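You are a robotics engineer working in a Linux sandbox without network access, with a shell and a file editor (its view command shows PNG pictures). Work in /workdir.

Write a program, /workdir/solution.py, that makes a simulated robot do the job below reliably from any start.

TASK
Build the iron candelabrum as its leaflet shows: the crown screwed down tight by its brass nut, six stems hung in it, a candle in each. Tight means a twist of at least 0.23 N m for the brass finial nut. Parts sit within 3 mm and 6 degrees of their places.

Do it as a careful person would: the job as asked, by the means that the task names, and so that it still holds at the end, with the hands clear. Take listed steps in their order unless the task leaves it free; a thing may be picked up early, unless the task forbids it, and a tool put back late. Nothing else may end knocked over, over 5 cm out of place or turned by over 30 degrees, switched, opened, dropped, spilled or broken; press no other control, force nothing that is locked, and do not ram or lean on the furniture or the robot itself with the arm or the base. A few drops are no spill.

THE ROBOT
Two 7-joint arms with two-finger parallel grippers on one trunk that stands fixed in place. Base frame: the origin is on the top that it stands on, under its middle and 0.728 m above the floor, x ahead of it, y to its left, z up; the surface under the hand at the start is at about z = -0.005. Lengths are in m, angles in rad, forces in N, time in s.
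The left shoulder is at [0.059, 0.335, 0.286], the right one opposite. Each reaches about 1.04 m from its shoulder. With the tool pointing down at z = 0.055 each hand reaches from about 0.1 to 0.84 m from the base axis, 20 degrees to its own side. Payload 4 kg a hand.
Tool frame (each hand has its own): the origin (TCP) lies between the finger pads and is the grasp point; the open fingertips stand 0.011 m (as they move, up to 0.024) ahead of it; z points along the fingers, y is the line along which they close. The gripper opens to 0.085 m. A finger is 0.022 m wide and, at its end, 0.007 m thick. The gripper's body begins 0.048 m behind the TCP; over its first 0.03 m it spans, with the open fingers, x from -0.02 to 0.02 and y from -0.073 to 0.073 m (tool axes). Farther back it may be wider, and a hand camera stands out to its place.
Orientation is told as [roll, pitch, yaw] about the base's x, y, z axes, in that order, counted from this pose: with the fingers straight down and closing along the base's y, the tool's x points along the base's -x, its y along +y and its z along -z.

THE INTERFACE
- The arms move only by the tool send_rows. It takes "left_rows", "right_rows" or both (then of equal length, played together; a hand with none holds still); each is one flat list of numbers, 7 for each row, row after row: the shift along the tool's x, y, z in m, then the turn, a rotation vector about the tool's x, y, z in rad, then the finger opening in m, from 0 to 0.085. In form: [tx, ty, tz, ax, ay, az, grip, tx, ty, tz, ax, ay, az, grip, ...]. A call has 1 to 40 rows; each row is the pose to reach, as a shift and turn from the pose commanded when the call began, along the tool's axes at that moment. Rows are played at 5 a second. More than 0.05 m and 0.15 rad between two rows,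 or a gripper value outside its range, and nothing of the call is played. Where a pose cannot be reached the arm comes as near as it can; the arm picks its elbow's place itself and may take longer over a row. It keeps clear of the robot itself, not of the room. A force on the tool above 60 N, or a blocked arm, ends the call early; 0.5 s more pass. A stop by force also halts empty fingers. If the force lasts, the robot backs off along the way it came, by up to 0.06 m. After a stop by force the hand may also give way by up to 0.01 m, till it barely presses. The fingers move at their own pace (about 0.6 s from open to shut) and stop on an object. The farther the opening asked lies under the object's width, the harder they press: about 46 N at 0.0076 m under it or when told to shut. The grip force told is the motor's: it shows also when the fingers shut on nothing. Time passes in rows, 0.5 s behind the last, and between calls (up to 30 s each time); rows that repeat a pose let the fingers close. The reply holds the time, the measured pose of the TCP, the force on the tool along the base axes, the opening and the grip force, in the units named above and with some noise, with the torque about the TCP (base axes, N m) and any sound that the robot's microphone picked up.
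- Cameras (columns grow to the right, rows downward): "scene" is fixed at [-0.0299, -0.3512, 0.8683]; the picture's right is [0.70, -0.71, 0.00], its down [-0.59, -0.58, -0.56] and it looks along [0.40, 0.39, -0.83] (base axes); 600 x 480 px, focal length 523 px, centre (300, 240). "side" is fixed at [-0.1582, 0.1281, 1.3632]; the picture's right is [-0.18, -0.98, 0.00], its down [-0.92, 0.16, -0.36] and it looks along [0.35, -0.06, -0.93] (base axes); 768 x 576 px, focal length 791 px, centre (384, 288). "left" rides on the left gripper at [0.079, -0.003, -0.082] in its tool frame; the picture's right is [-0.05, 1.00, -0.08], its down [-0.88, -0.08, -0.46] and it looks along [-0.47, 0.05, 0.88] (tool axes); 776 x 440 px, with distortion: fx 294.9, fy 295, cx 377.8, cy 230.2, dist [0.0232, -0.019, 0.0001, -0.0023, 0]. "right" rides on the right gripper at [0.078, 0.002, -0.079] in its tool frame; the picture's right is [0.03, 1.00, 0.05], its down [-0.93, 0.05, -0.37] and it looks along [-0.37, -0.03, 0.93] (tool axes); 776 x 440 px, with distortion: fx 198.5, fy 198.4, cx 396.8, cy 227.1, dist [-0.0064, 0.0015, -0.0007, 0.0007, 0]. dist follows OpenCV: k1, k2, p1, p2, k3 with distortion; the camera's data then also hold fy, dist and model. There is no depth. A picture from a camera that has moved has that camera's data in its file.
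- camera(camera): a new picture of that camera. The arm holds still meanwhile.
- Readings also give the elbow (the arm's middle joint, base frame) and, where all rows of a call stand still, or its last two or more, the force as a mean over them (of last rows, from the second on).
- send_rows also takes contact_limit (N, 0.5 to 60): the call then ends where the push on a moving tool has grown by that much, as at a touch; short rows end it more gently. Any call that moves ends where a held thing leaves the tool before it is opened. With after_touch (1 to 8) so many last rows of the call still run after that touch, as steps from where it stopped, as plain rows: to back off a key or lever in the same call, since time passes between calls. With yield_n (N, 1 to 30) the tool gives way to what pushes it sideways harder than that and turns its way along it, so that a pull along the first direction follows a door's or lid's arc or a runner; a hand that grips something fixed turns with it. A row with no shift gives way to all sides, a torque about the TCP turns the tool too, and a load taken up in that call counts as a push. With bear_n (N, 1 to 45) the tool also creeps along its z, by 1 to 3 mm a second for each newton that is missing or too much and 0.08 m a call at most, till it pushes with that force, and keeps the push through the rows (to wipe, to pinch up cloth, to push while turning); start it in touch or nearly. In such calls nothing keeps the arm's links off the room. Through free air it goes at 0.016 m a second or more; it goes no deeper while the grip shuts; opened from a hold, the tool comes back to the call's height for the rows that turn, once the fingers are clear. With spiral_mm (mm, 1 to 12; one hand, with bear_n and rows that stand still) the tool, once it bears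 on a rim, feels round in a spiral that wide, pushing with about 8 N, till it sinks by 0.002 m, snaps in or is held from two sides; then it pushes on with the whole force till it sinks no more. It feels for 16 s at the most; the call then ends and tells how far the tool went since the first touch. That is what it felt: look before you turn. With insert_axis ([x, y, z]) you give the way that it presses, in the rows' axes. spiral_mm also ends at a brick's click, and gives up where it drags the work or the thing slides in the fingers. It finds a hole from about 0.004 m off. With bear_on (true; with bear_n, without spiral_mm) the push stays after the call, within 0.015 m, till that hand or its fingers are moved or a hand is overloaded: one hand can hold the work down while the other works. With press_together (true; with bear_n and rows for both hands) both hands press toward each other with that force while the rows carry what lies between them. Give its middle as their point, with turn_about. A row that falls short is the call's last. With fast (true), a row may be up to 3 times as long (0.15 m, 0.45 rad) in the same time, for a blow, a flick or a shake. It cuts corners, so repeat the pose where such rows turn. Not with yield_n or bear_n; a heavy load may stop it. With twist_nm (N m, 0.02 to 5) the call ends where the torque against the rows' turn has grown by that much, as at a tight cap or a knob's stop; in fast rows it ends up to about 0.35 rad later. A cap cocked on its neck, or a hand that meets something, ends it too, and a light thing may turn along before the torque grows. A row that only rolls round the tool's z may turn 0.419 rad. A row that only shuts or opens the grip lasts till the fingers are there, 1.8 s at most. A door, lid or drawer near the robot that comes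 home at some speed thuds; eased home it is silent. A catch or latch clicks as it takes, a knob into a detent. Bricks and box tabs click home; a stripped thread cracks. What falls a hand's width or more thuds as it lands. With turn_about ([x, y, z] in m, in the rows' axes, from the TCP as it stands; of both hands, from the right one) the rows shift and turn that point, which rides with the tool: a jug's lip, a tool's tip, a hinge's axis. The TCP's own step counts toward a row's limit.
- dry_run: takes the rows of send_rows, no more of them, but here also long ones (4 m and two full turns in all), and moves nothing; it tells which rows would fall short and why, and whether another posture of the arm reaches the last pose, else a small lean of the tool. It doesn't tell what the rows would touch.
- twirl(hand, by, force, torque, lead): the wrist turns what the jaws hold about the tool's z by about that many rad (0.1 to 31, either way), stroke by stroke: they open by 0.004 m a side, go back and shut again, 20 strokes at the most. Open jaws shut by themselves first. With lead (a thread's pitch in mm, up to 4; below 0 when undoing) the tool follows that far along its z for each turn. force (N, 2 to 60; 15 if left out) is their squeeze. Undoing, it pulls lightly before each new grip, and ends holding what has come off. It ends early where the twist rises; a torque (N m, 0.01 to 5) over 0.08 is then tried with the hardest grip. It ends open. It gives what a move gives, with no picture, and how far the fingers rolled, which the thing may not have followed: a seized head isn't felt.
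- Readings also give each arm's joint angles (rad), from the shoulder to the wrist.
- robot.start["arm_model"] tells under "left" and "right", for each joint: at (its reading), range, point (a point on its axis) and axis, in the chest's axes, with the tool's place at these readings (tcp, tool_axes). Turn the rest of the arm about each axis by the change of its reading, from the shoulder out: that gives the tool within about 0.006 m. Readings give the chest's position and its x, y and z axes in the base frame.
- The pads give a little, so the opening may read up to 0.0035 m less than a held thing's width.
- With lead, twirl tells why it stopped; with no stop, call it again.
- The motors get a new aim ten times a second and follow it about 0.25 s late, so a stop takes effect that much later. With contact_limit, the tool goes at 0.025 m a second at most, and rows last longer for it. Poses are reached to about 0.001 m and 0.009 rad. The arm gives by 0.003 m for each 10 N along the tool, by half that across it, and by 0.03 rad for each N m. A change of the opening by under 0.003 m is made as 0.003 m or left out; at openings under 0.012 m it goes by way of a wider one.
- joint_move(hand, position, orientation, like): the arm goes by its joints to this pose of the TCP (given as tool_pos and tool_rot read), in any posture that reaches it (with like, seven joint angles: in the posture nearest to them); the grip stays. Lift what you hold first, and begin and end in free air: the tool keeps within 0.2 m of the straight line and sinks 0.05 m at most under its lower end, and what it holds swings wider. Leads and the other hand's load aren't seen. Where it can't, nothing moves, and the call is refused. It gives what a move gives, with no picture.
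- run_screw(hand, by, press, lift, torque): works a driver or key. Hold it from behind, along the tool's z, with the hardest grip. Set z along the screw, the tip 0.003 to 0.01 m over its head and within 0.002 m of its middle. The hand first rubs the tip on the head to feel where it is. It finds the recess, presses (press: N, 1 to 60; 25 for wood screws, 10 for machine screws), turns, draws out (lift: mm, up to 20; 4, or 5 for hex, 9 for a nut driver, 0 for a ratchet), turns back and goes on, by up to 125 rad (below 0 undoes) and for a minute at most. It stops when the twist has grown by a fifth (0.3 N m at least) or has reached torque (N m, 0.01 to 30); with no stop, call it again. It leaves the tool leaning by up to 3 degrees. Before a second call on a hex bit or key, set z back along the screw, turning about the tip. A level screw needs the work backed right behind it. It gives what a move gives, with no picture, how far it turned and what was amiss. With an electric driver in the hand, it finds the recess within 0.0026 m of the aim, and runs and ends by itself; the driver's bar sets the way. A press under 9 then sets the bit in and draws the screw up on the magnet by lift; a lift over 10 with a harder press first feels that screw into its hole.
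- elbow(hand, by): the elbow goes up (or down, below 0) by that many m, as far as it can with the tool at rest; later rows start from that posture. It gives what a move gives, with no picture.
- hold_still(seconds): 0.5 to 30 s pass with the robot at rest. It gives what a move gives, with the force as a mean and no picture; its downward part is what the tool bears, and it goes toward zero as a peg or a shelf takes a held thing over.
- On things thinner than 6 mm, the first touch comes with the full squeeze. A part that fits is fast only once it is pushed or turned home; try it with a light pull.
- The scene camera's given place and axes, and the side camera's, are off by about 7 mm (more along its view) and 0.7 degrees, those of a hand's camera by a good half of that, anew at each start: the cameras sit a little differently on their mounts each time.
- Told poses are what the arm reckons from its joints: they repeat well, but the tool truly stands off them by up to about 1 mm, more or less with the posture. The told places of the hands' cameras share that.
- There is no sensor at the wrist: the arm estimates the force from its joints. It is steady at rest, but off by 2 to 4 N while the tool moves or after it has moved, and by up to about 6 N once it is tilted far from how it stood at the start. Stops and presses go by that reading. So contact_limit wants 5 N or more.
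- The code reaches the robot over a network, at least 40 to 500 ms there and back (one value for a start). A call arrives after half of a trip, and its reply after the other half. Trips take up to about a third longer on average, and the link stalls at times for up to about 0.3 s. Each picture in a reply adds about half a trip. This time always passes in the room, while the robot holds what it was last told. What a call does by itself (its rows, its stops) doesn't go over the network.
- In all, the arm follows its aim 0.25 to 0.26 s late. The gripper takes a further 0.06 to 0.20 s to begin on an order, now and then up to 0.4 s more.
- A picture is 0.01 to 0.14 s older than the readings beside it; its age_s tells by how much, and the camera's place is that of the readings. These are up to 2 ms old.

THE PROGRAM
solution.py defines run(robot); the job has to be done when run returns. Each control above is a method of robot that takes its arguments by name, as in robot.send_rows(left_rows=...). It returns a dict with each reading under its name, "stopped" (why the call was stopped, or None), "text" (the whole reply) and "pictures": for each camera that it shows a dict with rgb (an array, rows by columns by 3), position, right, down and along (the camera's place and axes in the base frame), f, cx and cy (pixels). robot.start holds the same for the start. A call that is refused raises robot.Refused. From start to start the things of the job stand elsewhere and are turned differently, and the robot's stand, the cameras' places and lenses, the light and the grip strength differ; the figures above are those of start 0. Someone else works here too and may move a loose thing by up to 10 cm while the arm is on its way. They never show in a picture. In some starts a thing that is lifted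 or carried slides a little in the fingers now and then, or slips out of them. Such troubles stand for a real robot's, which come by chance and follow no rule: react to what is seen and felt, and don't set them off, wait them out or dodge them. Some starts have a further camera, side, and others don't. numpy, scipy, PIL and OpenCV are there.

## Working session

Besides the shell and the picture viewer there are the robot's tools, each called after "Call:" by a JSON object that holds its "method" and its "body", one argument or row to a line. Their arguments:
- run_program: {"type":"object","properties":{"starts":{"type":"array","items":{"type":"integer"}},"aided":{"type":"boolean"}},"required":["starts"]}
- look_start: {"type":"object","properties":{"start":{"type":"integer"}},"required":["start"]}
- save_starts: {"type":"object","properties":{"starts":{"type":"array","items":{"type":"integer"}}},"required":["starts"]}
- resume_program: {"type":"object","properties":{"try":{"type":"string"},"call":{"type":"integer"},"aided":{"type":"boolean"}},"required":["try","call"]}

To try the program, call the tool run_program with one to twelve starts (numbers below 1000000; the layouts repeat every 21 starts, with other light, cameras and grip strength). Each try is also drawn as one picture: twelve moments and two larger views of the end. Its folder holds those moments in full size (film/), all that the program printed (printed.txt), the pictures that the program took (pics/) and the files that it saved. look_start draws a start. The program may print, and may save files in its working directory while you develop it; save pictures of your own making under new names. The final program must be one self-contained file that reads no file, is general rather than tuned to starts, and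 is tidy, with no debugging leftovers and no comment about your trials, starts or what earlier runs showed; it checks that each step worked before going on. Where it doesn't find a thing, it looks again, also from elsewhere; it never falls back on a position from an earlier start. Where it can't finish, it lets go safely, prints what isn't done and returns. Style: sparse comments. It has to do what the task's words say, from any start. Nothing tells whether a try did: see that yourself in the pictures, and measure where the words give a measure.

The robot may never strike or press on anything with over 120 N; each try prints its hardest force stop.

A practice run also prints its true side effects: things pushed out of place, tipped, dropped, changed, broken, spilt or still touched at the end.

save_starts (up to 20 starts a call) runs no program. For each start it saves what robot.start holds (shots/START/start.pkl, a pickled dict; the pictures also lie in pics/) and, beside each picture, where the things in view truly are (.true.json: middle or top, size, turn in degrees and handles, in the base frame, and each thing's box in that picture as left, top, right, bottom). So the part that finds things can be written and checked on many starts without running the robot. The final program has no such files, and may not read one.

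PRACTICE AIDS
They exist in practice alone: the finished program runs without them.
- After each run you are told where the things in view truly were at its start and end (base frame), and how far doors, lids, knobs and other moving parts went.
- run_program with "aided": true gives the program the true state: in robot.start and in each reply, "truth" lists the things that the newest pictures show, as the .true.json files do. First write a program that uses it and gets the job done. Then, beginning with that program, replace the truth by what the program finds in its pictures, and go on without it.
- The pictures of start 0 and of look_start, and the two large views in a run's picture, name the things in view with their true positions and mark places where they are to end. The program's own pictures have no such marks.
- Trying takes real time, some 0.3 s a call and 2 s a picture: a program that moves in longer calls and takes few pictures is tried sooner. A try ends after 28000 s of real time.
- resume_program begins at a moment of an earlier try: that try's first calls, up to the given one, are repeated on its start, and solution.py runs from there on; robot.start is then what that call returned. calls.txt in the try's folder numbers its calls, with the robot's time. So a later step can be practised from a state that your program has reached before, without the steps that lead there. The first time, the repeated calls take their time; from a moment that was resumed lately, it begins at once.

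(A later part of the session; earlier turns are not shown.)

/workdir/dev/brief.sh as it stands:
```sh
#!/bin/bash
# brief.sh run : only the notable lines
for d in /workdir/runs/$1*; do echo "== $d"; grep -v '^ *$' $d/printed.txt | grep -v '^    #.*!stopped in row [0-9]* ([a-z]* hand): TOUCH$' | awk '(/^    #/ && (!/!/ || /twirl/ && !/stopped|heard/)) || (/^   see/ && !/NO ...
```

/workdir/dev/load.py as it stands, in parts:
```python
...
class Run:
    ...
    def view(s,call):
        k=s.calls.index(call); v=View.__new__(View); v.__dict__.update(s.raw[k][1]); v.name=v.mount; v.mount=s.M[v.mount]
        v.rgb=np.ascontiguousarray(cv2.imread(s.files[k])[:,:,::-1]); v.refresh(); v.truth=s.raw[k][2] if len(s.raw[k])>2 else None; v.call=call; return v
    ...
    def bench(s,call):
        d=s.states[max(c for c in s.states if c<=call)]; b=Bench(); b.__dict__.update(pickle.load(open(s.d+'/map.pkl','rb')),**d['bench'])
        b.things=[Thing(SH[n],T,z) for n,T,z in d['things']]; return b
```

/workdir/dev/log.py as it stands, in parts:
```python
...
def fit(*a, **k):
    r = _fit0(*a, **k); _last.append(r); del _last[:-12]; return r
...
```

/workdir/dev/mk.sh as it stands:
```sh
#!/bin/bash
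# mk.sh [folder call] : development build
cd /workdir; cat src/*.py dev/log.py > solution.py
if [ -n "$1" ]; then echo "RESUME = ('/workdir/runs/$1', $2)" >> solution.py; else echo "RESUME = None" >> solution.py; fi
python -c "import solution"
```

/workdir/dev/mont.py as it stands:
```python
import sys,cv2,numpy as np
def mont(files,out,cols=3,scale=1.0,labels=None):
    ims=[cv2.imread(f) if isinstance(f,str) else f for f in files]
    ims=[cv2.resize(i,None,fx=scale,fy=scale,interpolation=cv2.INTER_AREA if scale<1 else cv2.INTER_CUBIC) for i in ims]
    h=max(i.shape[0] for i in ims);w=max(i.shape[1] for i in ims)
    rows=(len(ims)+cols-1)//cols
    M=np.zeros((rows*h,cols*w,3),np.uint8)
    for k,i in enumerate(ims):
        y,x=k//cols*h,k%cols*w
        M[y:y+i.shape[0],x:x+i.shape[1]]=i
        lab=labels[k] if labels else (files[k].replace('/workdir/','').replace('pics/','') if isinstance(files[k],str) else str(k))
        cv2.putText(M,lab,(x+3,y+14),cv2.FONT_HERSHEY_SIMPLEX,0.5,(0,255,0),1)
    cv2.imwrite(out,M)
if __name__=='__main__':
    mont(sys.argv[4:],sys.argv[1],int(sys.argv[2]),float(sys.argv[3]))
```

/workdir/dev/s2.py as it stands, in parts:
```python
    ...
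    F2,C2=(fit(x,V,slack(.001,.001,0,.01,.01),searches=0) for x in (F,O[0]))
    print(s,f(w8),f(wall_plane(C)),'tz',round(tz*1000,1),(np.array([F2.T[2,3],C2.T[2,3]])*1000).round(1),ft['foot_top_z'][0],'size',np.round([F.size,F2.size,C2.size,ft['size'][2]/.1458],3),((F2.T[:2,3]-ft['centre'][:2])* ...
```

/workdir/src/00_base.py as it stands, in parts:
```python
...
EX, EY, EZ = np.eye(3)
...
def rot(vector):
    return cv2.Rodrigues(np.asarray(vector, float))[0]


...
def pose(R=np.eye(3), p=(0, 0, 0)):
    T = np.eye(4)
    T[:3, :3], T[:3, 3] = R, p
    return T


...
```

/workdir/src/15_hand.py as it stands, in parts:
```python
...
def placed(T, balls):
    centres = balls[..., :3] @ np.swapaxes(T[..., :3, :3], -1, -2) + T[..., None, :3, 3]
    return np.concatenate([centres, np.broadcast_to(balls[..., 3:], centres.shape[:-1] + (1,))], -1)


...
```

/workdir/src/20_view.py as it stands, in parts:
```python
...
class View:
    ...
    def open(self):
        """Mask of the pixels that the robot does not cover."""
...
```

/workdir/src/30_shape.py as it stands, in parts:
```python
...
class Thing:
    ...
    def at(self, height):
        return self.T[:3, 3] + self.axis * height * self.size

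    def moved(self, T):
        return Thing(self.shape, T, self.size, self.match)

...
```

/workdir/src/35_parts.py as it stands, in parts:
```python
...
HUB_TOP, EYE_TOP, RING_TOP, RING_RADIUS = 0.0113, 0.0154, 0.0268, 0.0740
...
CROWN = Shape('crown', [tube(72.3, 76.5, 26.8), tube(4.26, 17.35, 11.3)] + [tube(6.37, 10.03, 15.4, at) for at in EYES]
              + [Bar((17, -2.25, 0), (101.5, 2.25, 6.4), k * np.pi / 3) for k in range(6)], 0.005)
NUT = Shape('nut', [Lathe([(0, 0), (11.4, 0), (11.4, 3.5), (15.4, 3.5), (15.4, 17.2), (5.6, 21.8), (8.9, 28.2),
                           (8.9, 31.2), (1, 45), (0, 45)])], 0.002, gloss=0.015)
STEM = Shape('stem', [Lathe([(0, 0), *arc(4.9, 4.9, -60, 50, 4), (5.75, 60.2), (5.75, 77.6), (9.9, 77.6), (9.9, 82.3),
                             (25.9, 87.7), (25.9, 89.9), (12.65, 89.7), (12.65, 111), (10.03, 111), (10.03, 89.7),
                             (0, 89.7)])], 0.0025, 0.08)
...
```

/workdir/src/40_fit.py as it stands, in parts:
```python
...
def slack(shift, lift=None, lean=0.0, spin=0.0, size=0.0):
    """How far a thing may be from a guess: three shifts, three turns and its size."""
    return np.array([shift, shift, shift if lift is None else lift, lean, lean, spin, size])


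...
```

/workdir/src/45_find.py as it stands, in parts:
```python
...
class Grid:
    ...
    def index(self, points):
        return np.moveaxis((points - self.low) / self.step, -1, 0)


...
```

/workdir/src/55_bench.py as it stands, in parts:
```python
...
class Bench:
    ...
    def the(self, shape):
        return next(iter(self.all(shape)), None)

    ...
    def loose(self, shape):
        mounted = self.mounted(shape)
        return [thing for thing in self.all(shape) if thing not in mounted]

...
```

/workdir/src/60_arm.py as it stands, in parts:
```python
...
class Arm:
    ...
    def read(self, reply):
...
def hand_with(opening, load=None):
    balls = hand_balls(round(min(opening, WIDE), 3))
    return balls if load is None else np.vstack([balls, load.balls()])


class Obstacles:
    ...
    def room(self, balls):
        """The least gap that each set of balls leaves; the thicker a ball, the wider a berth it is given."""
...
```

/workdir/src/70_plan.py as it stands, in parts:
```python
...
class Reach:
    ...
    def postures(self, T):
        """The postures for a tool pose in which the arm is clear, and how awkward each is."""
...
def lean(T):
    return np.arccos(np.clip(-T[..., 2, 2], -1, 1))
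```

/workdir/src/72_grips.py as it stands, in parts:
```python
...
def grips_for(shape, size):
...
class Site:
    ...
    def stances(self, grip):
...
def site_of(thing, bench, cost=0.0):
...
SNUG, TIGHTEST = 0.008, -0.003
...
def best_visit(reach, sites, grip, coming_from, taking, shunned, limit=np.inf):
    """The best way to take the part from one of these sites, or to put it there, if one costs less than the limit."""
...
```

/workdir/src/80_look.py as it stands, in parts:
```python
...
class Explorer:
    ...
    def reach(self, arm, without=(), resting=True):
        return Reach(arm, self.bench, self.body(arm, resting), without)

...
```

View /workdir/v/a.png

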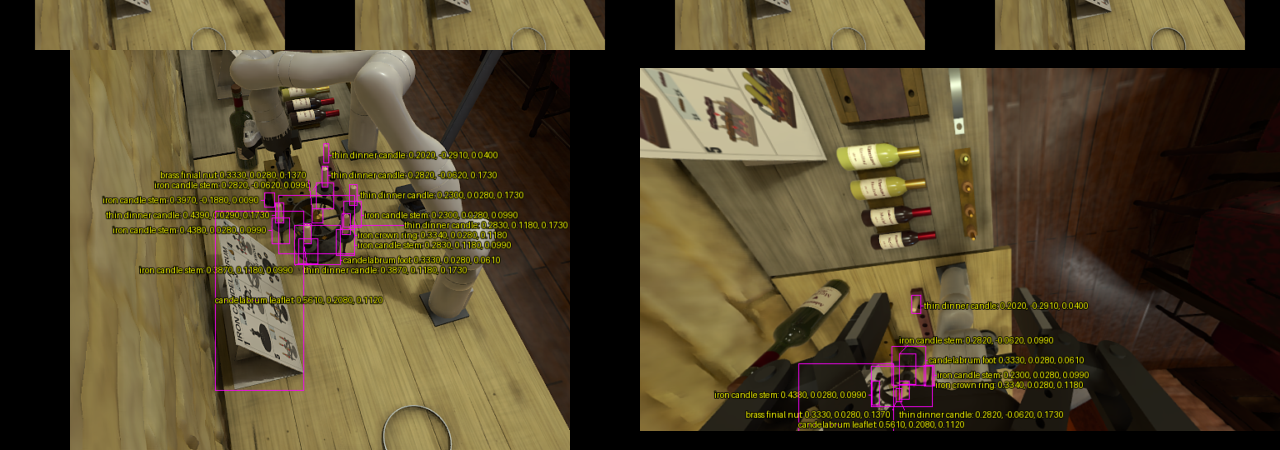

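```bash
cd /workdir && dev/mk.sh && cat > /tmp/pre.py <<'EOF'
b=B.bench; print('wall',b.wall)
th=[t for t in b.loose(STEM) if t.at(0)[0]<.4][0]; print(th.at(0),th.at(.111))
site=site_of(th,b); print(site.ways)
for g in grips_for(STEM,th.size)[::1]:
    out=[]
    for a in B.arms:
        re=B.reach(a,[th]); T=np.array([T for T in site.stances(g) if lean(T)<1.65])
        gap=re.room(placed(T,hand_with(g.width+SNUG))); ok=[len(re.postures(t)[0]) for t in T[gap>-.003]]
        v=best_visit(re,[site],g,a.q,True,B.shunned)
        out+=['%s gap %.1f n %s cost %s'%(a.name,1e3*gap.max(),ok,v and round(v.cost,1))]
    print('tilt %.0f w%.0f'%(np.degrees(lean(g.tool)),1e3*g.width),*out)
sys.exit()
EOF
PRE="$(cat /tmp/pre.py)" python dev/mock.py 017_start14 210
```

```text
wall (array([ 0.99756405, -0.06975647,  0.        ]), np.float64(0.6700000000000003))
[ 0.35636739 -0.21700178 -0.002301  ] [ 0.43947121 -0.15954682  0.02087249]
[(np.float64(1.5), [array([0.08225555, 0.05686849, 0.003     ]), array([0.08225555, 0.05686849, 0.113     ])]), (np.float64(1.5), [array([ 0.09037733, -0.04280115,  0.003     ]), array([ 0.09037733, -0.04280115,  0.113     ])]), (np.float64(1.5), [array([0.09966964, 0.00812178, 0.003     ]), array([0.09966964, 0.00812178, 0.113     ])])]
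tilt 0 w24 left gap -89.8 n [] cost None right gap -89.8 n [] cost None
tilt 0 w24 left gap -89.8 n [] cost None right gap -89.8 n [] cost None
tilt 15 w24 left gap -28.3 n [] cost None right gap -28.3 n [] cost None
tilt 15 w24 left gap -28.3 n [] cost None right gap -28.3 n [] cost None
tilt 30 w24 left gap -31.3 n [] cost None right gap -31.3 n [] cost None
tilt 30 w24 left gap -31.3 n [] cost None right gap -31.3 n [] cost None
tilt 45 w24 left gap -10.4 n [] cost None right gap -10.4 n [] cost None
tilt 45 w24 left gap -10.4 n [] cost None right gap -10.4 n [] cost None
tilt 60 w24 left gap -10.8 n [] cost None right gap -10.8 n [] cost None
tilt 60 w24 left gap -10.8 n [] cost None right gap -10.8 n [] cost None
tilt 75 w24 left gap -9.9 n [] cost None right gap -9.9 n [] cost None
tilt 75 w24 left gap -9.9 n [] cost None right gap -9.9 n [] cost None
tilt 90 w24 left gap -11.1 n [] cost None right gap -11.1 n [] cost None
tilt 90 w24 left gap -11.1 n [] cost None right gap -11.1 n [] cost None
tilt 60 w9 left gap -11.3 n [] cost None right gap -11.3 n [] cost None
tilt 60 w9 left gap -11.3 n [] cost None right gap -11.3 n [] cost None
tilt 75 w9 left gap -11.6 n [] cost None right gap -11.6 n [] cost None
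tilt 75 w9 left gap -11.6 n [] cost None right gap -11.6 n [] cost None
tilt 90 w9 left gap -11.6 n [] cost None right gap -11.6 n [] cost None
tilt 90 w9 left gap -11.6 n [] cost None right gap -11.6 n [] cost None
tilt 110 w9 left gap -18.4 n [] cost None right gap -18.4 n [] cost None
tilt 110 w9 left gap -18.4 n [] cost None right gap -18.4 n [] cost None
tilt 135 w9 left gap -32.2 n [] cost None right gap -32.2 n [] cost None
tilt 135 w9 left gap -32.2 n [] cost None right gap -32.2 n [] cost None
tilt 60 w9 left gap -11.6 n [] cost None right gap -11.6 n [] cost None
tilt 60 w9 left gap -11.6 n [] cost None right gap -11.6 n [] cost None
tilt 75 w9 left gap -10.9 n [] cost None right gap -10.9 n [] cost None
tilt 75 w9 left gap -10.9 n [] cost None right gap -10.9 n [] cost None
tilt 90 w9 left gap -11.9 n [] cost None right gap -11.9 n [] cost None
tilt 90 w9 left gap -11.9 n [] cost None right gap -11.9 n [] cost None
tilt 110 w9 left gap -12.3 n [] cost None right gap -12.3 n [] cost None
tilt 110 w9 left gap -15.4 n [] cost None right gap -15.4 n [] cost None
tilt 135 w9 left gap -30.8 n [] cost None right gap -30.8 n [] cost None
tilt 135 w9 left gap -30.8 n [] cost None right gap -30.8 n [] cost None
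tilt 90 w5 left gap -11.6 n [] cost None right gap -11.6 n [] cost None
tilt 90 w5 left gap -11.5 n [] cost None right gap -11.5 n [] cost None
```

```bash
cd /workdir && for s in 2 3 4 5 6 7; do dev/brief.sh 017_start$s 150 | grep -v "^ INSERT.*cost [0-5]\.\|^STEP\|^ GRASP.*cost [0-5]\..*way \[[-0-9.]* [-0-9.]* [0-9.]*\]$\|^ FOUND\|^     [a-z]* \[\|twirl" | head -30; done; grep -A12 "GRASP foot" runs/017_start2/printed.txt | grep "GRASP\|see" | cut -c1-150
```

```text
== /workdir/runs/017_start2
the fingers missed the foot
   see foot [292.2 -224.1 -5.3] t0.0 moved [1.1 1.4 -1.4] m0.16 n5 NOT SEEN  TRUE [-4.2 77.1 -0.3] t0
 LAY nut [413.0 263.5 9.0] t90.0 left cost 6.6 lean 5 w29/47 way [0.0 0.0 60.0]
the nut did not come tight
    #365 send_ l t1013 [196.6 -176.6 215.1] F [ 0. -1.  5.] w18.0 bear_n=6 spiral_mm=3.5 !the left tool went since the first touch: [-0.0014, 0.001, -
The candelabrum is built.
END t1152 cpu71 calls 426 pics 119
== /workdir/runs/017_start3
the nut did not find its seat
  askew nut [304.8 39.8 120.0] t0.2 m 0.52 0.51 0.51 0.71  TRUE [-0.7 0.2 17.1] t1
 INSPECTED nut [304.5 38.8 157.2] t0.7 slid [0.4 -0.0 0.3] m 0.47 0.46 0.46  TRUE [-0.3 0.3 -0.1] t0
    #104 send_ l t260 [312.6 44.2 148.3] F [ 2. -1.  2.] w28.9 bear_n=6 spiral_mm=3.5 !the left tool went since the first touch: [0.0024, 0.0002, -0.0
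the nut did not come tight
 INSERT stem [356.8 128.3 45.6] t0.0 left cost 6.7 lean 60 w24/42 way [0.0 -0.0 76.2]
 GRASP stem [506.3 -184.5 -6.7] t73.5 right cost 6.2 lean 22 w9/17 way [0.0 0.0 110.0]
 LAY stem [304.5 285.6 -5.8] t75.6 right cost 5.3 lean 16 w11/29 way [0.0 0.0 60.0]
    #308 send_ l t862 [244.5 -48.7 219.7] F [1. 0. 2.] w17.9 bear_n=6 spiral_mm=3.5 !the left tool went since the first touch: [-0.0009, 0.0021, -0.00
    #332 send_ l t906 [348.4 -51.3 213.9] F [ 1. -0. -1.] w17.7 bear_n=6 spiral_mm=3.5 !the left tool went since the first touch: [-0.0003, 0.0003, -0
    #357 send_ l t966 [405.2 35.8 209.7] F [ 2. -1.  4.] w17.9 bear_n=6 spiral_mm=3.5 !the left tool went since the first touch: [-0.0003, -0.0002, -0
    #381 send_ l t1011 [198.4 47.7 214.7] F [2. 2. 2.] w17.9 bear_n=6 spiral_mm=3.5 !the left tool went since the first touch: [-0.0002, 0.0013, -0.00
    #403 send_ l t1070 [357.2 128.6 205.6] F [2. 3. 4.] w17.9 bear_n=6 spiral_mm=3.5 !the left tool went since the first touch: [0.0002, 0.0006, -0.01
The candelabrum is built.
END t1146 cpu77 calls 441 pics 117
== /workdir/runs/017_start4
  REFUSED joint_move it found no way there; nothing moved {'hand': 'left', 'position': [0.322, -0.234, 0.193], 'orientation': [-0.0, 1.047, 2.53], 'li
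 INSERT stem [353.0 -135.9 53.0] t0.0 right cost 6.6 lean 44 w24/42 way [-0.0 0.0 80.1]
 INSERT stem [315.4 -350.7 53.0] t0.0 right cost 8.3 lean 74 w25/40 way [-0.0 0.0 80.1]
    #301 send_ r t811 [353.5 -135.1 220.5] F [-0. -1. -0.] w18.9 bear_n=6 spiral_mm=3.5 !the right tool went since the first touch: [-0.0006, 0.0, -0.
    #344 send_ r t892 [231.7 -281.7 231.0] F [-0. -1. -2.] w18.9 bear_n=6 spiral_mm=3.5 !the right tool went since the first touch: [-0.0023, -0.0018,
The candelabrum is built.
END t936 cpu70 calls 364 pics 100
== /workdir/runs/017_start5
 LAY nut [299.1 361.1 13.5] t90.0 right cost 5.7 lean 15 w30/48 way [0.0 0.0 60.0]
    #143 send_ r t499 [225.5 1.1 172.4] F [2. 0. 0.] w25.3 bear_n=6 spiral_mm=3.5 !the right tool went since the first touch: [-0.0045, -0.0041, -0.07
the stem did not find its seat
  askew stem [224.0 1.1 56.1] t1.1 m 0.65 0.64 0.65 0.38  TRUE [6.0 1.9 87.9] t1
 INSPECTED stem [228.1 8.6 164.3] t1.9 slid [-3.6 0.7 -0.3] m 0.46 0.46 0.46  TRUE [-0.4 -0.4 -0.2] t1
 LAY stem [253.5 295.5 1.8] t75.6 right cost 4.4 lean 3 w12/30 way [0.0 0.0 60.0]
 INSERT stem [349.2 11.8 56.4] t0.0 right cost 6.5 lean 59 w25/43 way [-0.0 0.0 80.8]
 LAY stem [309.1 272.5 1.8] t75.6 right cost 5.5 lean 1 w8/26 way [0.0 0.0 60.0]
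   see stem [309.1 273.1 1.8] t75.6 moved [1.8 0.1 0.4] m0.23 n1 NOT SEEN  TRUE [5.9 -1.3 0.4] t76
the stem is not where it should be
    #368 send_ l t1016 [393.9 113.5 225.5] F [-0.  0.  3.] w19.2 bear_n=6 spiral_mm=3.5 !the left tool went since the first touch: [-0.0008, 0.0034, -
    #409 send_ l t1094 [329.9 200.0 225.7] F [ 0. -1.  2.] w19.2 bear_n=6 spiral_mm=3.5 !the left tool went since the first touch: [0.001, 0.0014, -0.
The candelabrum is built.
END t1168 cpu100 calls 445 pics 125
== /workdir/runs/017_start6
the nut did not come tight
   see nut [410.4 213.3 130.9] t0.0 moved [0.3 -2.6 0.1] m0.21 n5 NOT SEEN  TRUE [0.6 5.7 -7.9] t0
the stem did not find its seat
  askew stem [340.8 134.3 56.4] t0.2 m 0.62 0.62 0.62 0.77  TRUE [0.4 -0.5 82.2] t0
 INSPECTED stem [340.2 134.2 152.4] t0.2 slid [0.7 0.2 5.3] m 0.57 0.57 0.57  TRUE [-0.1 -0.1 -0.8] t0
 INSERT stem [372.3 320.1 50.9] t0.0 right cost 6.3 lean 44 w24/42 way [0.0 0.0 80.1]
    #330 send_ l t936 [519.5 199.1 216.7] F [-3. -1.  6.] w18.9 bear_n=6 spiral_mm=3.5 !the left tool went since the first touch: [0.0005, 0.0019, -0.
The candelabrum is built.
END t1097 cpu67 calls 411 pics 113
== /workdir/runs/017_start7
  REFUSED joint_move it found no way there; nothing moved {'hand': 'right', 'position': [0.187, -0.286, 0.312], 'orientation': [-0.096, -0.108, 0.827]
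  REFUSED joint_move it found no way there; nothing moved {'hand': 'right', 'position': [0.187, -0.286, 0.312], 'orientation': [-0.096, -0.108, 0.827]
  REFUSED joint_move it found no way there; nothing moved {'hand': 'right', 'position': [0.187, -0.286, 0.312], 'orientation': [-0.096, -0.108, 0.827]
the right arm cannot get there: it found no way there; nothing moved
 LAY nut [287.5 275.1 8.9] t90.0 right cost 6.3 lean 15 w30/48 way [0.0 0.0 60.0]
  REFUSED joint_move it found no way there; nothing moved {'hand': 'left', 'position': [0.35, -0.332, 0.49], 'orientation': [-1.434, 0.311, -0.106], '
 INSERT stem [240.9 120.5 50.7] t0.0 left cost 9.6 lean 89 w24/42 way [0.0 -0.0 79.1]
    #264 send_ l t773 [204.6 -90.3 226.0] F [0. 1. 2.] w18.9 bear_n=6 spiral_mm=3.5 !the left tool went since the first touch: [0.0005, 0.0021, -0.011
    #286 send_ l t815 [305.3 -55.1 217.8] F [1. 1. 1.] w18.2 bear_n=6 spiral_mm=3.5 !the left tool went since the first touch: [-0.0021, 0.0008, -0.02
 GRASP candle [139.3 -333.0 -0.1] t0.3 left cost 6.3 lean 44 w19/37 way [-0.1 0.1 24.6]
The candelabrum is built.
END t1037 cpu69 calls 397 pics 104
 GRASP foot [291.7 -224.1 -5.5] t0.0 left cost 1.3 lean 0 w33/51 way [0.0 0.0 6.0]
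   see foot [292.2 -224.1 -5.4] t0.0 moved [0.5 -0.0 0.1] m0.76 n1   TRUE [-0.2 0.1 -0.2] t0
   see foot [292.2 -224.1 -5.3] t0.0 moved [-0.0 0.0 0.1] m0.44 n2   TRUE [-4.2 77.1 -0.3] t0
```

```bash
cd /workdir && cat src/40_fit.py; sed -n '/^class Thing/,$p' src/30_shape.py | head -60
```

```text
# ---------------------------------------------------------------- fitting a shape to pictures

SURE, FAIR, FAINT = 0.5, 0.4, 0.28
SCATTER = np.random.default_rng(0).normal(size=(900, 8)) * np.linspace(0, 1, 900)[:, None] ** 0.25


def slack(shift, lift=None, lean=0.0, spin=0.0, size=0.0):
    """How far a thing may be from a guess: three shifts, three turns and its size."""
    return np.array([shift, shift, shift if lift is None else lift, lean, lean, spin, size])


class Evidence:
    """The edge strength across each expected edge of a thing, and how a change of pose moves these edges."""
    BINS = 20

    def __init__(self, thing, views, others, pivot, frame, spread, girth, thin):
        self.rows = []
        for view in views:
            if not view.sees(view.project(thing.points()[::len(thing.shape.points) // 12])).any():
                continue
            points, normals, outline = thing.edges(view, others, thin)
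            aside = unit(np.cross(thing.axis, pivot - view.eye))
            flanks = np.outer((points - thing.at(0)) @ aside, aside)
            pixels = view.project(points + girth * flanks + np.vstack([np.zeros(3), 1e-4 * np.eye(3)])[:, None])
            seen = view.sees(pixels[0])
            if seen.sum() < 6:
                continue
            points, normals, outline, pixels = points[seen], normals[seen], outline[seen], pixels[:, seen]
            gain = np.sum((pixels[1:] - pixels[0]) * normals, -1).T / 1e-4
            J = np.c_[gain @ frame, np.cross(points - pivot, gain) @ frame, np.sum(gain * (points - thing.at(0)), 1),
                      np.sum(gain * flanks[seen], 1)]
            pitch = np.clip(2.5 * norm(J * spread) / self.BINS, 0.35, 1.6)
            across = (pitch[:, None] * np.arange(-self.BINS - 1, self.BINS + 2))[..., None] * normals[:, None]
            lanes = np.array([-1.2, 0, 1.2])[:, None, None, None] * (normals[:, None, ::-1] * (1, -1))
            spots = pixels[0][:, None] + across
            tones = sample(view.smooth(), spots + lanes)
            middle = tones.mean(axis=0)
            slope = (middle[:, 2:] - middle[:, :-2]) / (2 * pitch[:, None, None]).astype(np.float32)
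            power = np.mean(slope ** 2, -1) * view.sees(spots[:, 1:-1])
            askew = np.mean((tones[2] - tones[0])[:, 1:-1] ** 2, -1) / 2.4 ** 2
            strength = power / (power + 6 * askew + (0.025 * middle[:, 1:-1].mean(axis=-1) + 1.0) ** 2)
            self.rows.append((J, pitch, np.sqrt(power), strength, outline))
        if self.rows:
            self.J, self.pitch, steep, strength, self.outline = map(np.concatenate, zip(*self.rows))
            before, here, after = steep[:, :-2], steep[:, 1:-1], steep[:, 2:]
            self.peaks = strength[:, 1:-1] * ((here >= before) & (here > after))
            self.peaks *= np.minimum(1, 2 * here / (ndimage.maximum_filter1d(here, 15, axis=1) + 1e-6))
            self.offsets = self.pitch[:, None] * (np.arange(1 - self.BINS, self.BINS)
                                                  + np.clip(0.5 * (after - before) / (2 * here - before - after + 1e-6), -0.5, 0.5))

    def scores(self, changes, blur):
        soft = ndimage.grey_dilation(self.peaks, structure=-(np.arange(-4, 5)[None] / (2.0 * blur)) ** 2, mode='constant')
        soft[:, [0, -1]] = soft.mean(axis=1, keepdims=True)
        bins = (changes @ (self.J / self.pitch[:, None]).T + self.BINS - 0.5).clip(0, 2 * self.BINS - 2).astype(int)
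        return soft[np.arange(len(soft)), bins].mean(axis=1)

    def nearest(self, change, width):
        miss = self.offsets - (self.J @ change)[:, None]
        weight = self.peaks * np.exp(-0.5 * (miss / width) ** 2)
        best = np.arange(len(miss)), weight.argmax(axis=1)
        return self.offsets[best], weight[best]


def neighbours(thing, others):
    return [o for o in others if o is not thing and norm(o.at(0.04) - thing.at(0.04)) < 0.25]


def fit(guess, views, free, others=(), frame=np.eye(3), pivot=None, searches=2, thin=1):
    """The thing as the views show it near a guess; its match tells what share of its edges were found."""
    pivot = guess.points().mean(axis=0) if pivot is None else pivot
    others = neighbours(guess, others)
    total, free = np.zeros(8), np.r_[free, guess.shape.gloss]

    def changed():
        return Thing(guess.shape, shifted(turned(guess.T, frame @ total[3:6], pivot), frame @ total[:3]),
                     guess.size * (1 + total[6]))

    for stage in range(searches + 2):
        searching = stage < searches
        spread = free * 0.4 ** stage * searching
        seen = Evidence(changed(), views, others, pivot + frame @ total[:3], frame, spread, total[7], thin * (2 if searching else 1))
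        if not seen.rows:
            return Thing(guess.shape, guess.T, guess.size)
        change = np.zeros(8)
        if searching:
            for share, blur in ((1, 1.8), (0.45, 1.2), (0.2, 0.9)):
                trials = change + SCATTER * spread * share
                doubt = 0.004 * np.sum(((total + trials) / (free + 1e-9)) ** 2, 1)
                change = trials[np.argmax(seen.scores(trials, blur) - doubt)]
        else:
            for width in (1.3, 1.0, 0.8, 0.7):
                offsets, weight = seen.nearest(change, width)
                # The errors within a picture go together, so many edges tell little more than a few.
                A, weight = seen.J * free, weight * min(1, 30 * len(seen.rows) / (weight.sum() + 1))
                change = free * np.linalg.solve((A.T * weight) @ A + 2 * np.eye(8),
                                                (A.T * weight) @ offsets - 2 * total / (free + 1e-9))
        total += change
    thing = changed()
    weight, worth = seen.nearest(change, 0.9)[1], np.where(seen.outline, 1, 0.3)
    thing.match = float(weight @ worth / (worth.sum() + 12 / thin))
    return thing


def fit_held(guess, view, others, slide, sink):
    """Between the flat pads a thing can sink, slide and swing, but hardly move across them."""
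    across = view.tool[:3, 1]
    level = unit(np.cross(across, 0.1 * view.tool[:3, 2] - EZ))
    free = np.array([slide, 0.0005, sink, 0.012, 20 * slide, 0.012, 0])
    return fit(guess, [view], free, others, np.stack([level, across, np.cross(level, across)], 1), carry(view.tool, EZ * 0.012))


class Thing:
    shape: Shape
    T: np.ndarray
    size: float
    match: float = 0.0

    @property
    def axis(self):
        return self.T[:3, 2]

    def at(self, height):
        return self.T[:3, 3] + self.axis * height * self.size

    def moved(self, T):
        return Thing(self.shape, T, self.size, self.match)

    def local(self, points):
        return (points - self.T[:3, 3]) @ self.T[:3, :3] / self.size

    def points(self):
        return carry(self.T, self.shape.points * self.size)

    def balls(self):
        return np.c_[carry(self.T, self.shape.core * self.size), np.full(len(self.shape.core), 0.0035)]

    def is_at(self, other, within=0.006):
        return self.shape is other.shape and norm(self.at(0.03) - other.at(0.03)) < within and self.axis @ other.axis > 0.85

    def hides(self, points, eye):
        return self.shape.hides(self.local(points), self.local(eye))

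    def edges(self, view, others=(), thin=1):
        """Its edges in a view: places, unit normals in the picture (outward on the outline), outline flags."""
        points, tangents, outward = self.shape.edges(self.local(view.eye), self.shape.step * thin)
        points, R = carry(self.T, points * self.size), self.T[:3, :3]
        keep = np.ones(len(points), bool)
        for other in others:
            keep &= ~other.hides(points, view.eye)
        points, tangents, outward = points[keep], tangents[keep] @ R.T, outward[keep] @ R.T
        here, on, off = view.project(np.stack([points, points + 1e-4 * tangents, points + 1e-4 * outward]))
        normals = unit(on - here)[:, ::-1] * (1, -1)
        normals[np.sum(normals * (off - here), 1) < 0] *= -1
        return points, normals, outward.any(axis=1)
```

```bash
cd /workdir && cat > dev/t_a.py <<'EOF'
exec(open('/workdir/dev/load.py').read())
for s,c in ((8,186),(2,142),(3,127),(4,109),(5,125),(6,103),(7,117),(14,99)):
    R=Run('017_start%d'%s); b=R.bench(c); k=R.calls.index(c)
    for cc in (R.calls[k-2],c):
        v=R.view(cc); cr=b.the(CROWN); t0=time.time()
        fits=[fit(cr.moved(cr.T@pose(rot(EZ*a))),[v],slack(.003,.0007,0,.03),[t for t in b.things if t is not cr]) for a in np.radians(np.arange(0,60,6))]
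        cr2=max(fits,key=lambda f:f.match); t1=time.time()
        tr={x['name'].split()[-1]:x for x in v.truth}
        ms=[fit(Thing(NUT,pose(p=cr2.at(HUB_TOP)+EZ*h),b.size),[v],slack(.0006,.0006)).match for h in (-.002,0,.002,.004,.006,.008,.01)]
        print(s,cc,v.name,'crown',np.round([f.match for f in fits],2),'%.1fs'%(t1-t0),'nut',np.round(ms,2),'true gap %.1f'%(1e3*(tr['nut']['foot_top_z'][0]-cr2.at(HUB_TOP)[2])))
EOF
python dev/t_a.py
```

```text
8 176 right crown [0.75 0.41 0.37 0.34 0.36 0.34 0.35 0.37 0.39 0.42] 0.6s nut [0.14 0.24 0.42 0.49 0.55 0.54 0.52] true gap 7.7
8 186 right crown [0.34 0.33 0.35 0.35 0.39 0.76 0.42 0.39 0.36 0.35] 0.6s nut [0.54 0.58 0.58 0.54 0.21 0.25 0.27] true gap 0.7
2 132 left crown [0.74 0.41 0.39 0.36 0.36 0.35 0.34 0.36 0.37 0.41] 0.6s nut [0.22 0.2  0.48 0.56 0.6  0.61 0.63] true gap 7.1
2 142 left crown [0.73 0.38 0.37 0.34 0.34 0.35 0.34 0.35 0.37 0.38] 0.5s nut [0.58 0.58 0.55 0.5  0.43 0.26 0.27] true gap 0.1
3 117 right crown [0.75 0.74 0.36 0.35 0.37 0.36 0.36 0.36 0.34 0.37] 0.8s nut [0.41 0.47 0.53 0.58 0.57 0.6  0.54] true gap 6.1
3 127 right crown [0.75 0.4  0.38 0.37 0.36 0.35 0.35 0.34 0.36 0.74] 0.6s nut [0.51 0.52 0.5  0.45 0.31 0.31 0.29] true gap 0.1
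4 98 right crown [0.71 0.4  0.37 0.35 0.34 0.34 0.32 0.33 0.35 0.38] 0.6s nut [0.15 0.15 0.33 0.4  0.43 0.45 0.45] true gap 9.0
4 109 right crown [0.72 0.39 0.36 0.36 0.35 0.35 0.33 0.34 0.36 0.38] 0.6s nut [0.5  0.51 0.5  0.47 0.42 0.32 0.24] true gap 0.9
5 115 right crown [0.69 0.36 0.35 0.33 0.33 0.33 0.31 0.31 0.32 0.35] 0.6s nut [0.28 0.39 0.49 0.59 0.63 0.62 0.56] true gap 7.0
5 125 right crown [0.36 0.73 0.38 0.35 0.34 0.34 0.34 0.34 0.33 0.35] 0.7s nut [0.52 0.54 0.56 0.52 0.43 0.33 0.3 ] true gap -0.1
6 92 left crown [0.75 0.39 0.37 0.34 0.36 0.38 0.37 0.38 0.39 0.42] 0.6s nut [0.23 0.36 0.43 0.49 0.54 0.55 0.52] true gap 7.9
6 103 left crown [0.71 0.39 0.37 0.36 0.35 0.36 0.35 0.36 0.36 0.38] 0.6s nut [0.55 0.59 0.58 0.55 0.49 0.42 0.23] true gap -0.2
7 106 right crown [0.74 0.39 0.4  0.37 0.37 0.35 0.34 0.36 0.38 0.38] 0.8s nut [0.23 0.22 0.38 0.49 0.57 0.58 0.55] true gap 8.1
7 117 right crown [0.73 0.39 0.36 0.34 0.34 0.35 0.34 0.36 0.37 0.41] 0.7s nut [0.54 0.62 0.63 0.6  0.51 0.36 0.22] true gap 0.2
14 89 right crown [0.64 0.37 0.32 0.3  0.31 0.31 0.31 0.33 0.33 0.36] 0.6s nut [0.25 0.44 0.51 0.57 0.62 0.63 0.59] true gap 6.7
14 99 right crown [0.72 0.39 0.35 0.33 0.33 0.34 0.35 0.36 0.38 0.4 ] 0.6s nut [0.47 0.49 0.48 0.46 0.4  0.31 0.26] true gap -0.3
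```

```bash
cd /workdir && cat > dev/t_a.py <<'EOF'
import re,glob,collections,numpy as np
D=collections.defaultdict(list)
for f in glob.glob('runs/01[57]_*/printed.txt'):
    last=None
    for l in open(f):
        m=re.match(r'   see (\w+) .* m([\d.]+) n(\d)',l)
        if m:
            if m[3]=='2' and last and last[3]=='1' and last[1]==m[1]: D[m[1]].append((round(float(m[2])/float(last[2]),2),float(m[2])))
            last=m
for k,v in D.items(): print(k,len(v),sorted(v)[:8], 'min m',sorted(x[1] for x in v)[:5])
EOF
python dev/t_a.py; sed -n '/^def hand_balls/,$p' src/15_hand.py
```

```text
crown 11 [(1.0, 0.7), (1.01, 0.69), (1.01, 0.7), (1.01, 0.71), (1.01, 0.72), (1.01, 0.72), (1.01, 0.74), (1.01, 0.74)] min m [0.66, 0.67, 0.69, 0.7, 0.7]
nut 31 [(0.98, 0.63), (1.02, 0.46), (1.02, 0.61), (1.03, 0.6), (1.03, 0.63), (1.03, 0.64), (1.03, 0.72), (1.04, 0.51)] min m [0.45, 0.46, 0.47, 0.49, 0.51]
stem 60 [(0.59, 0.37), (0.98, 0.55), (0.98, 0.58), (0.98, 0.62), (0.99, 0.79), (1.0, 0.6), (1.0, 0.62), (1.0, 0.63)] min m [0.37, 0.48, 0.5, 0.5, 0.51]
candle 49 [(0.97, 0.63), (0.99, 0.67), (0.99, 0.72), (1.0, 0.37), (1.0, 0.59), (1.0, 0.68), (1.0, 0.72), (1.0, 0.73)] min m [0.37, 0.48, 0.48, 0.55, 0.59]
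foot 1 [(0.58, 0.44)] min m [0.44]
def hand_balls(opening):
    w, tip = opening / 2, fingertip(opening)
    half = [beads((x, w + 0.004, tip - 0.004), (x, w + 0.004, tip - 0.032), 0.004) for x in (-0.007, 0, 0.007)]
    half += [[(x, w + y, tip, 0) for x in (-0.011, 0.011) for y in (0, 0.007)],
             beads((0, w + 0.007, tip - 0.018), (0, w + 0.010, tip - 0.034), 0.007)]
    for x in (-0.01, 0.01):
        half += [beads((x, w + 0.010, tip - 0.044), (x, 0.014, -0.078), 0.0105),
                 beads((x, w + 0.022, tip - 0.050), (x, *knuckle(opening)), 0.0105)]
    half = np.vstack(half + [[(0, 0.016, -0.092, 0.03)]])
    return np.vstack([half, half * (1, -1, 1, 1), beads((0, 0, -0.12), (0, 0, -0.31), 0.047), CAMERA_BALLS])


CAMERA_BALLS = np.array([(0.083, 0, -0.096, 0.025), (0.055, 0, -0.11, 0.022),
                         (0.058, 0.025, -0.158, 0.025), (0.058, -0.025, -0.158, 0.025)])
MAST_BALLS = np.vstack([beads((0, 0, 0), (0, 0, 0.08), 0.05), beads((0.055, 0, 0.105), (-0.09, 0, 0.115), 0.038),
                        beads((-0.02, 0, 0.15), (-0.166, 0, 0.736), 0.025), beads((-0.166, 0, 0.736), (-0.18, 0, 0.93), 0.05),
                        beads((-0.1, -0.07, 0.83), (-0.1, 0.07, 0.83), 0.065)])
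BALL_SKIN = unit([v for v in itertools.product((-1, 0, 1), repeat=3) if any(v)])


def arm_balls(places):
    """Balls along the upper arm (the first eight) and the forearm, from the places of the joints."""
    shares = np.linspace(0.38, 1, 8)[:, None], np.linspace(0.125, 1, 8)[:, None]
    centres = np.concatenate([places[..., None, j, :] * (1 - s) + places[..., None, j + 2, :] * s
                              for j, s in zip((1, 3), shares)], -2)
    radii = np.array([0.05] * 5 + [0.065] * 4 + [0.05] * 7)[:, None]
    return np.concatenate([centres, np.broadcast_to(radii, centres.shape[:-1] + (1,))], -1)
```

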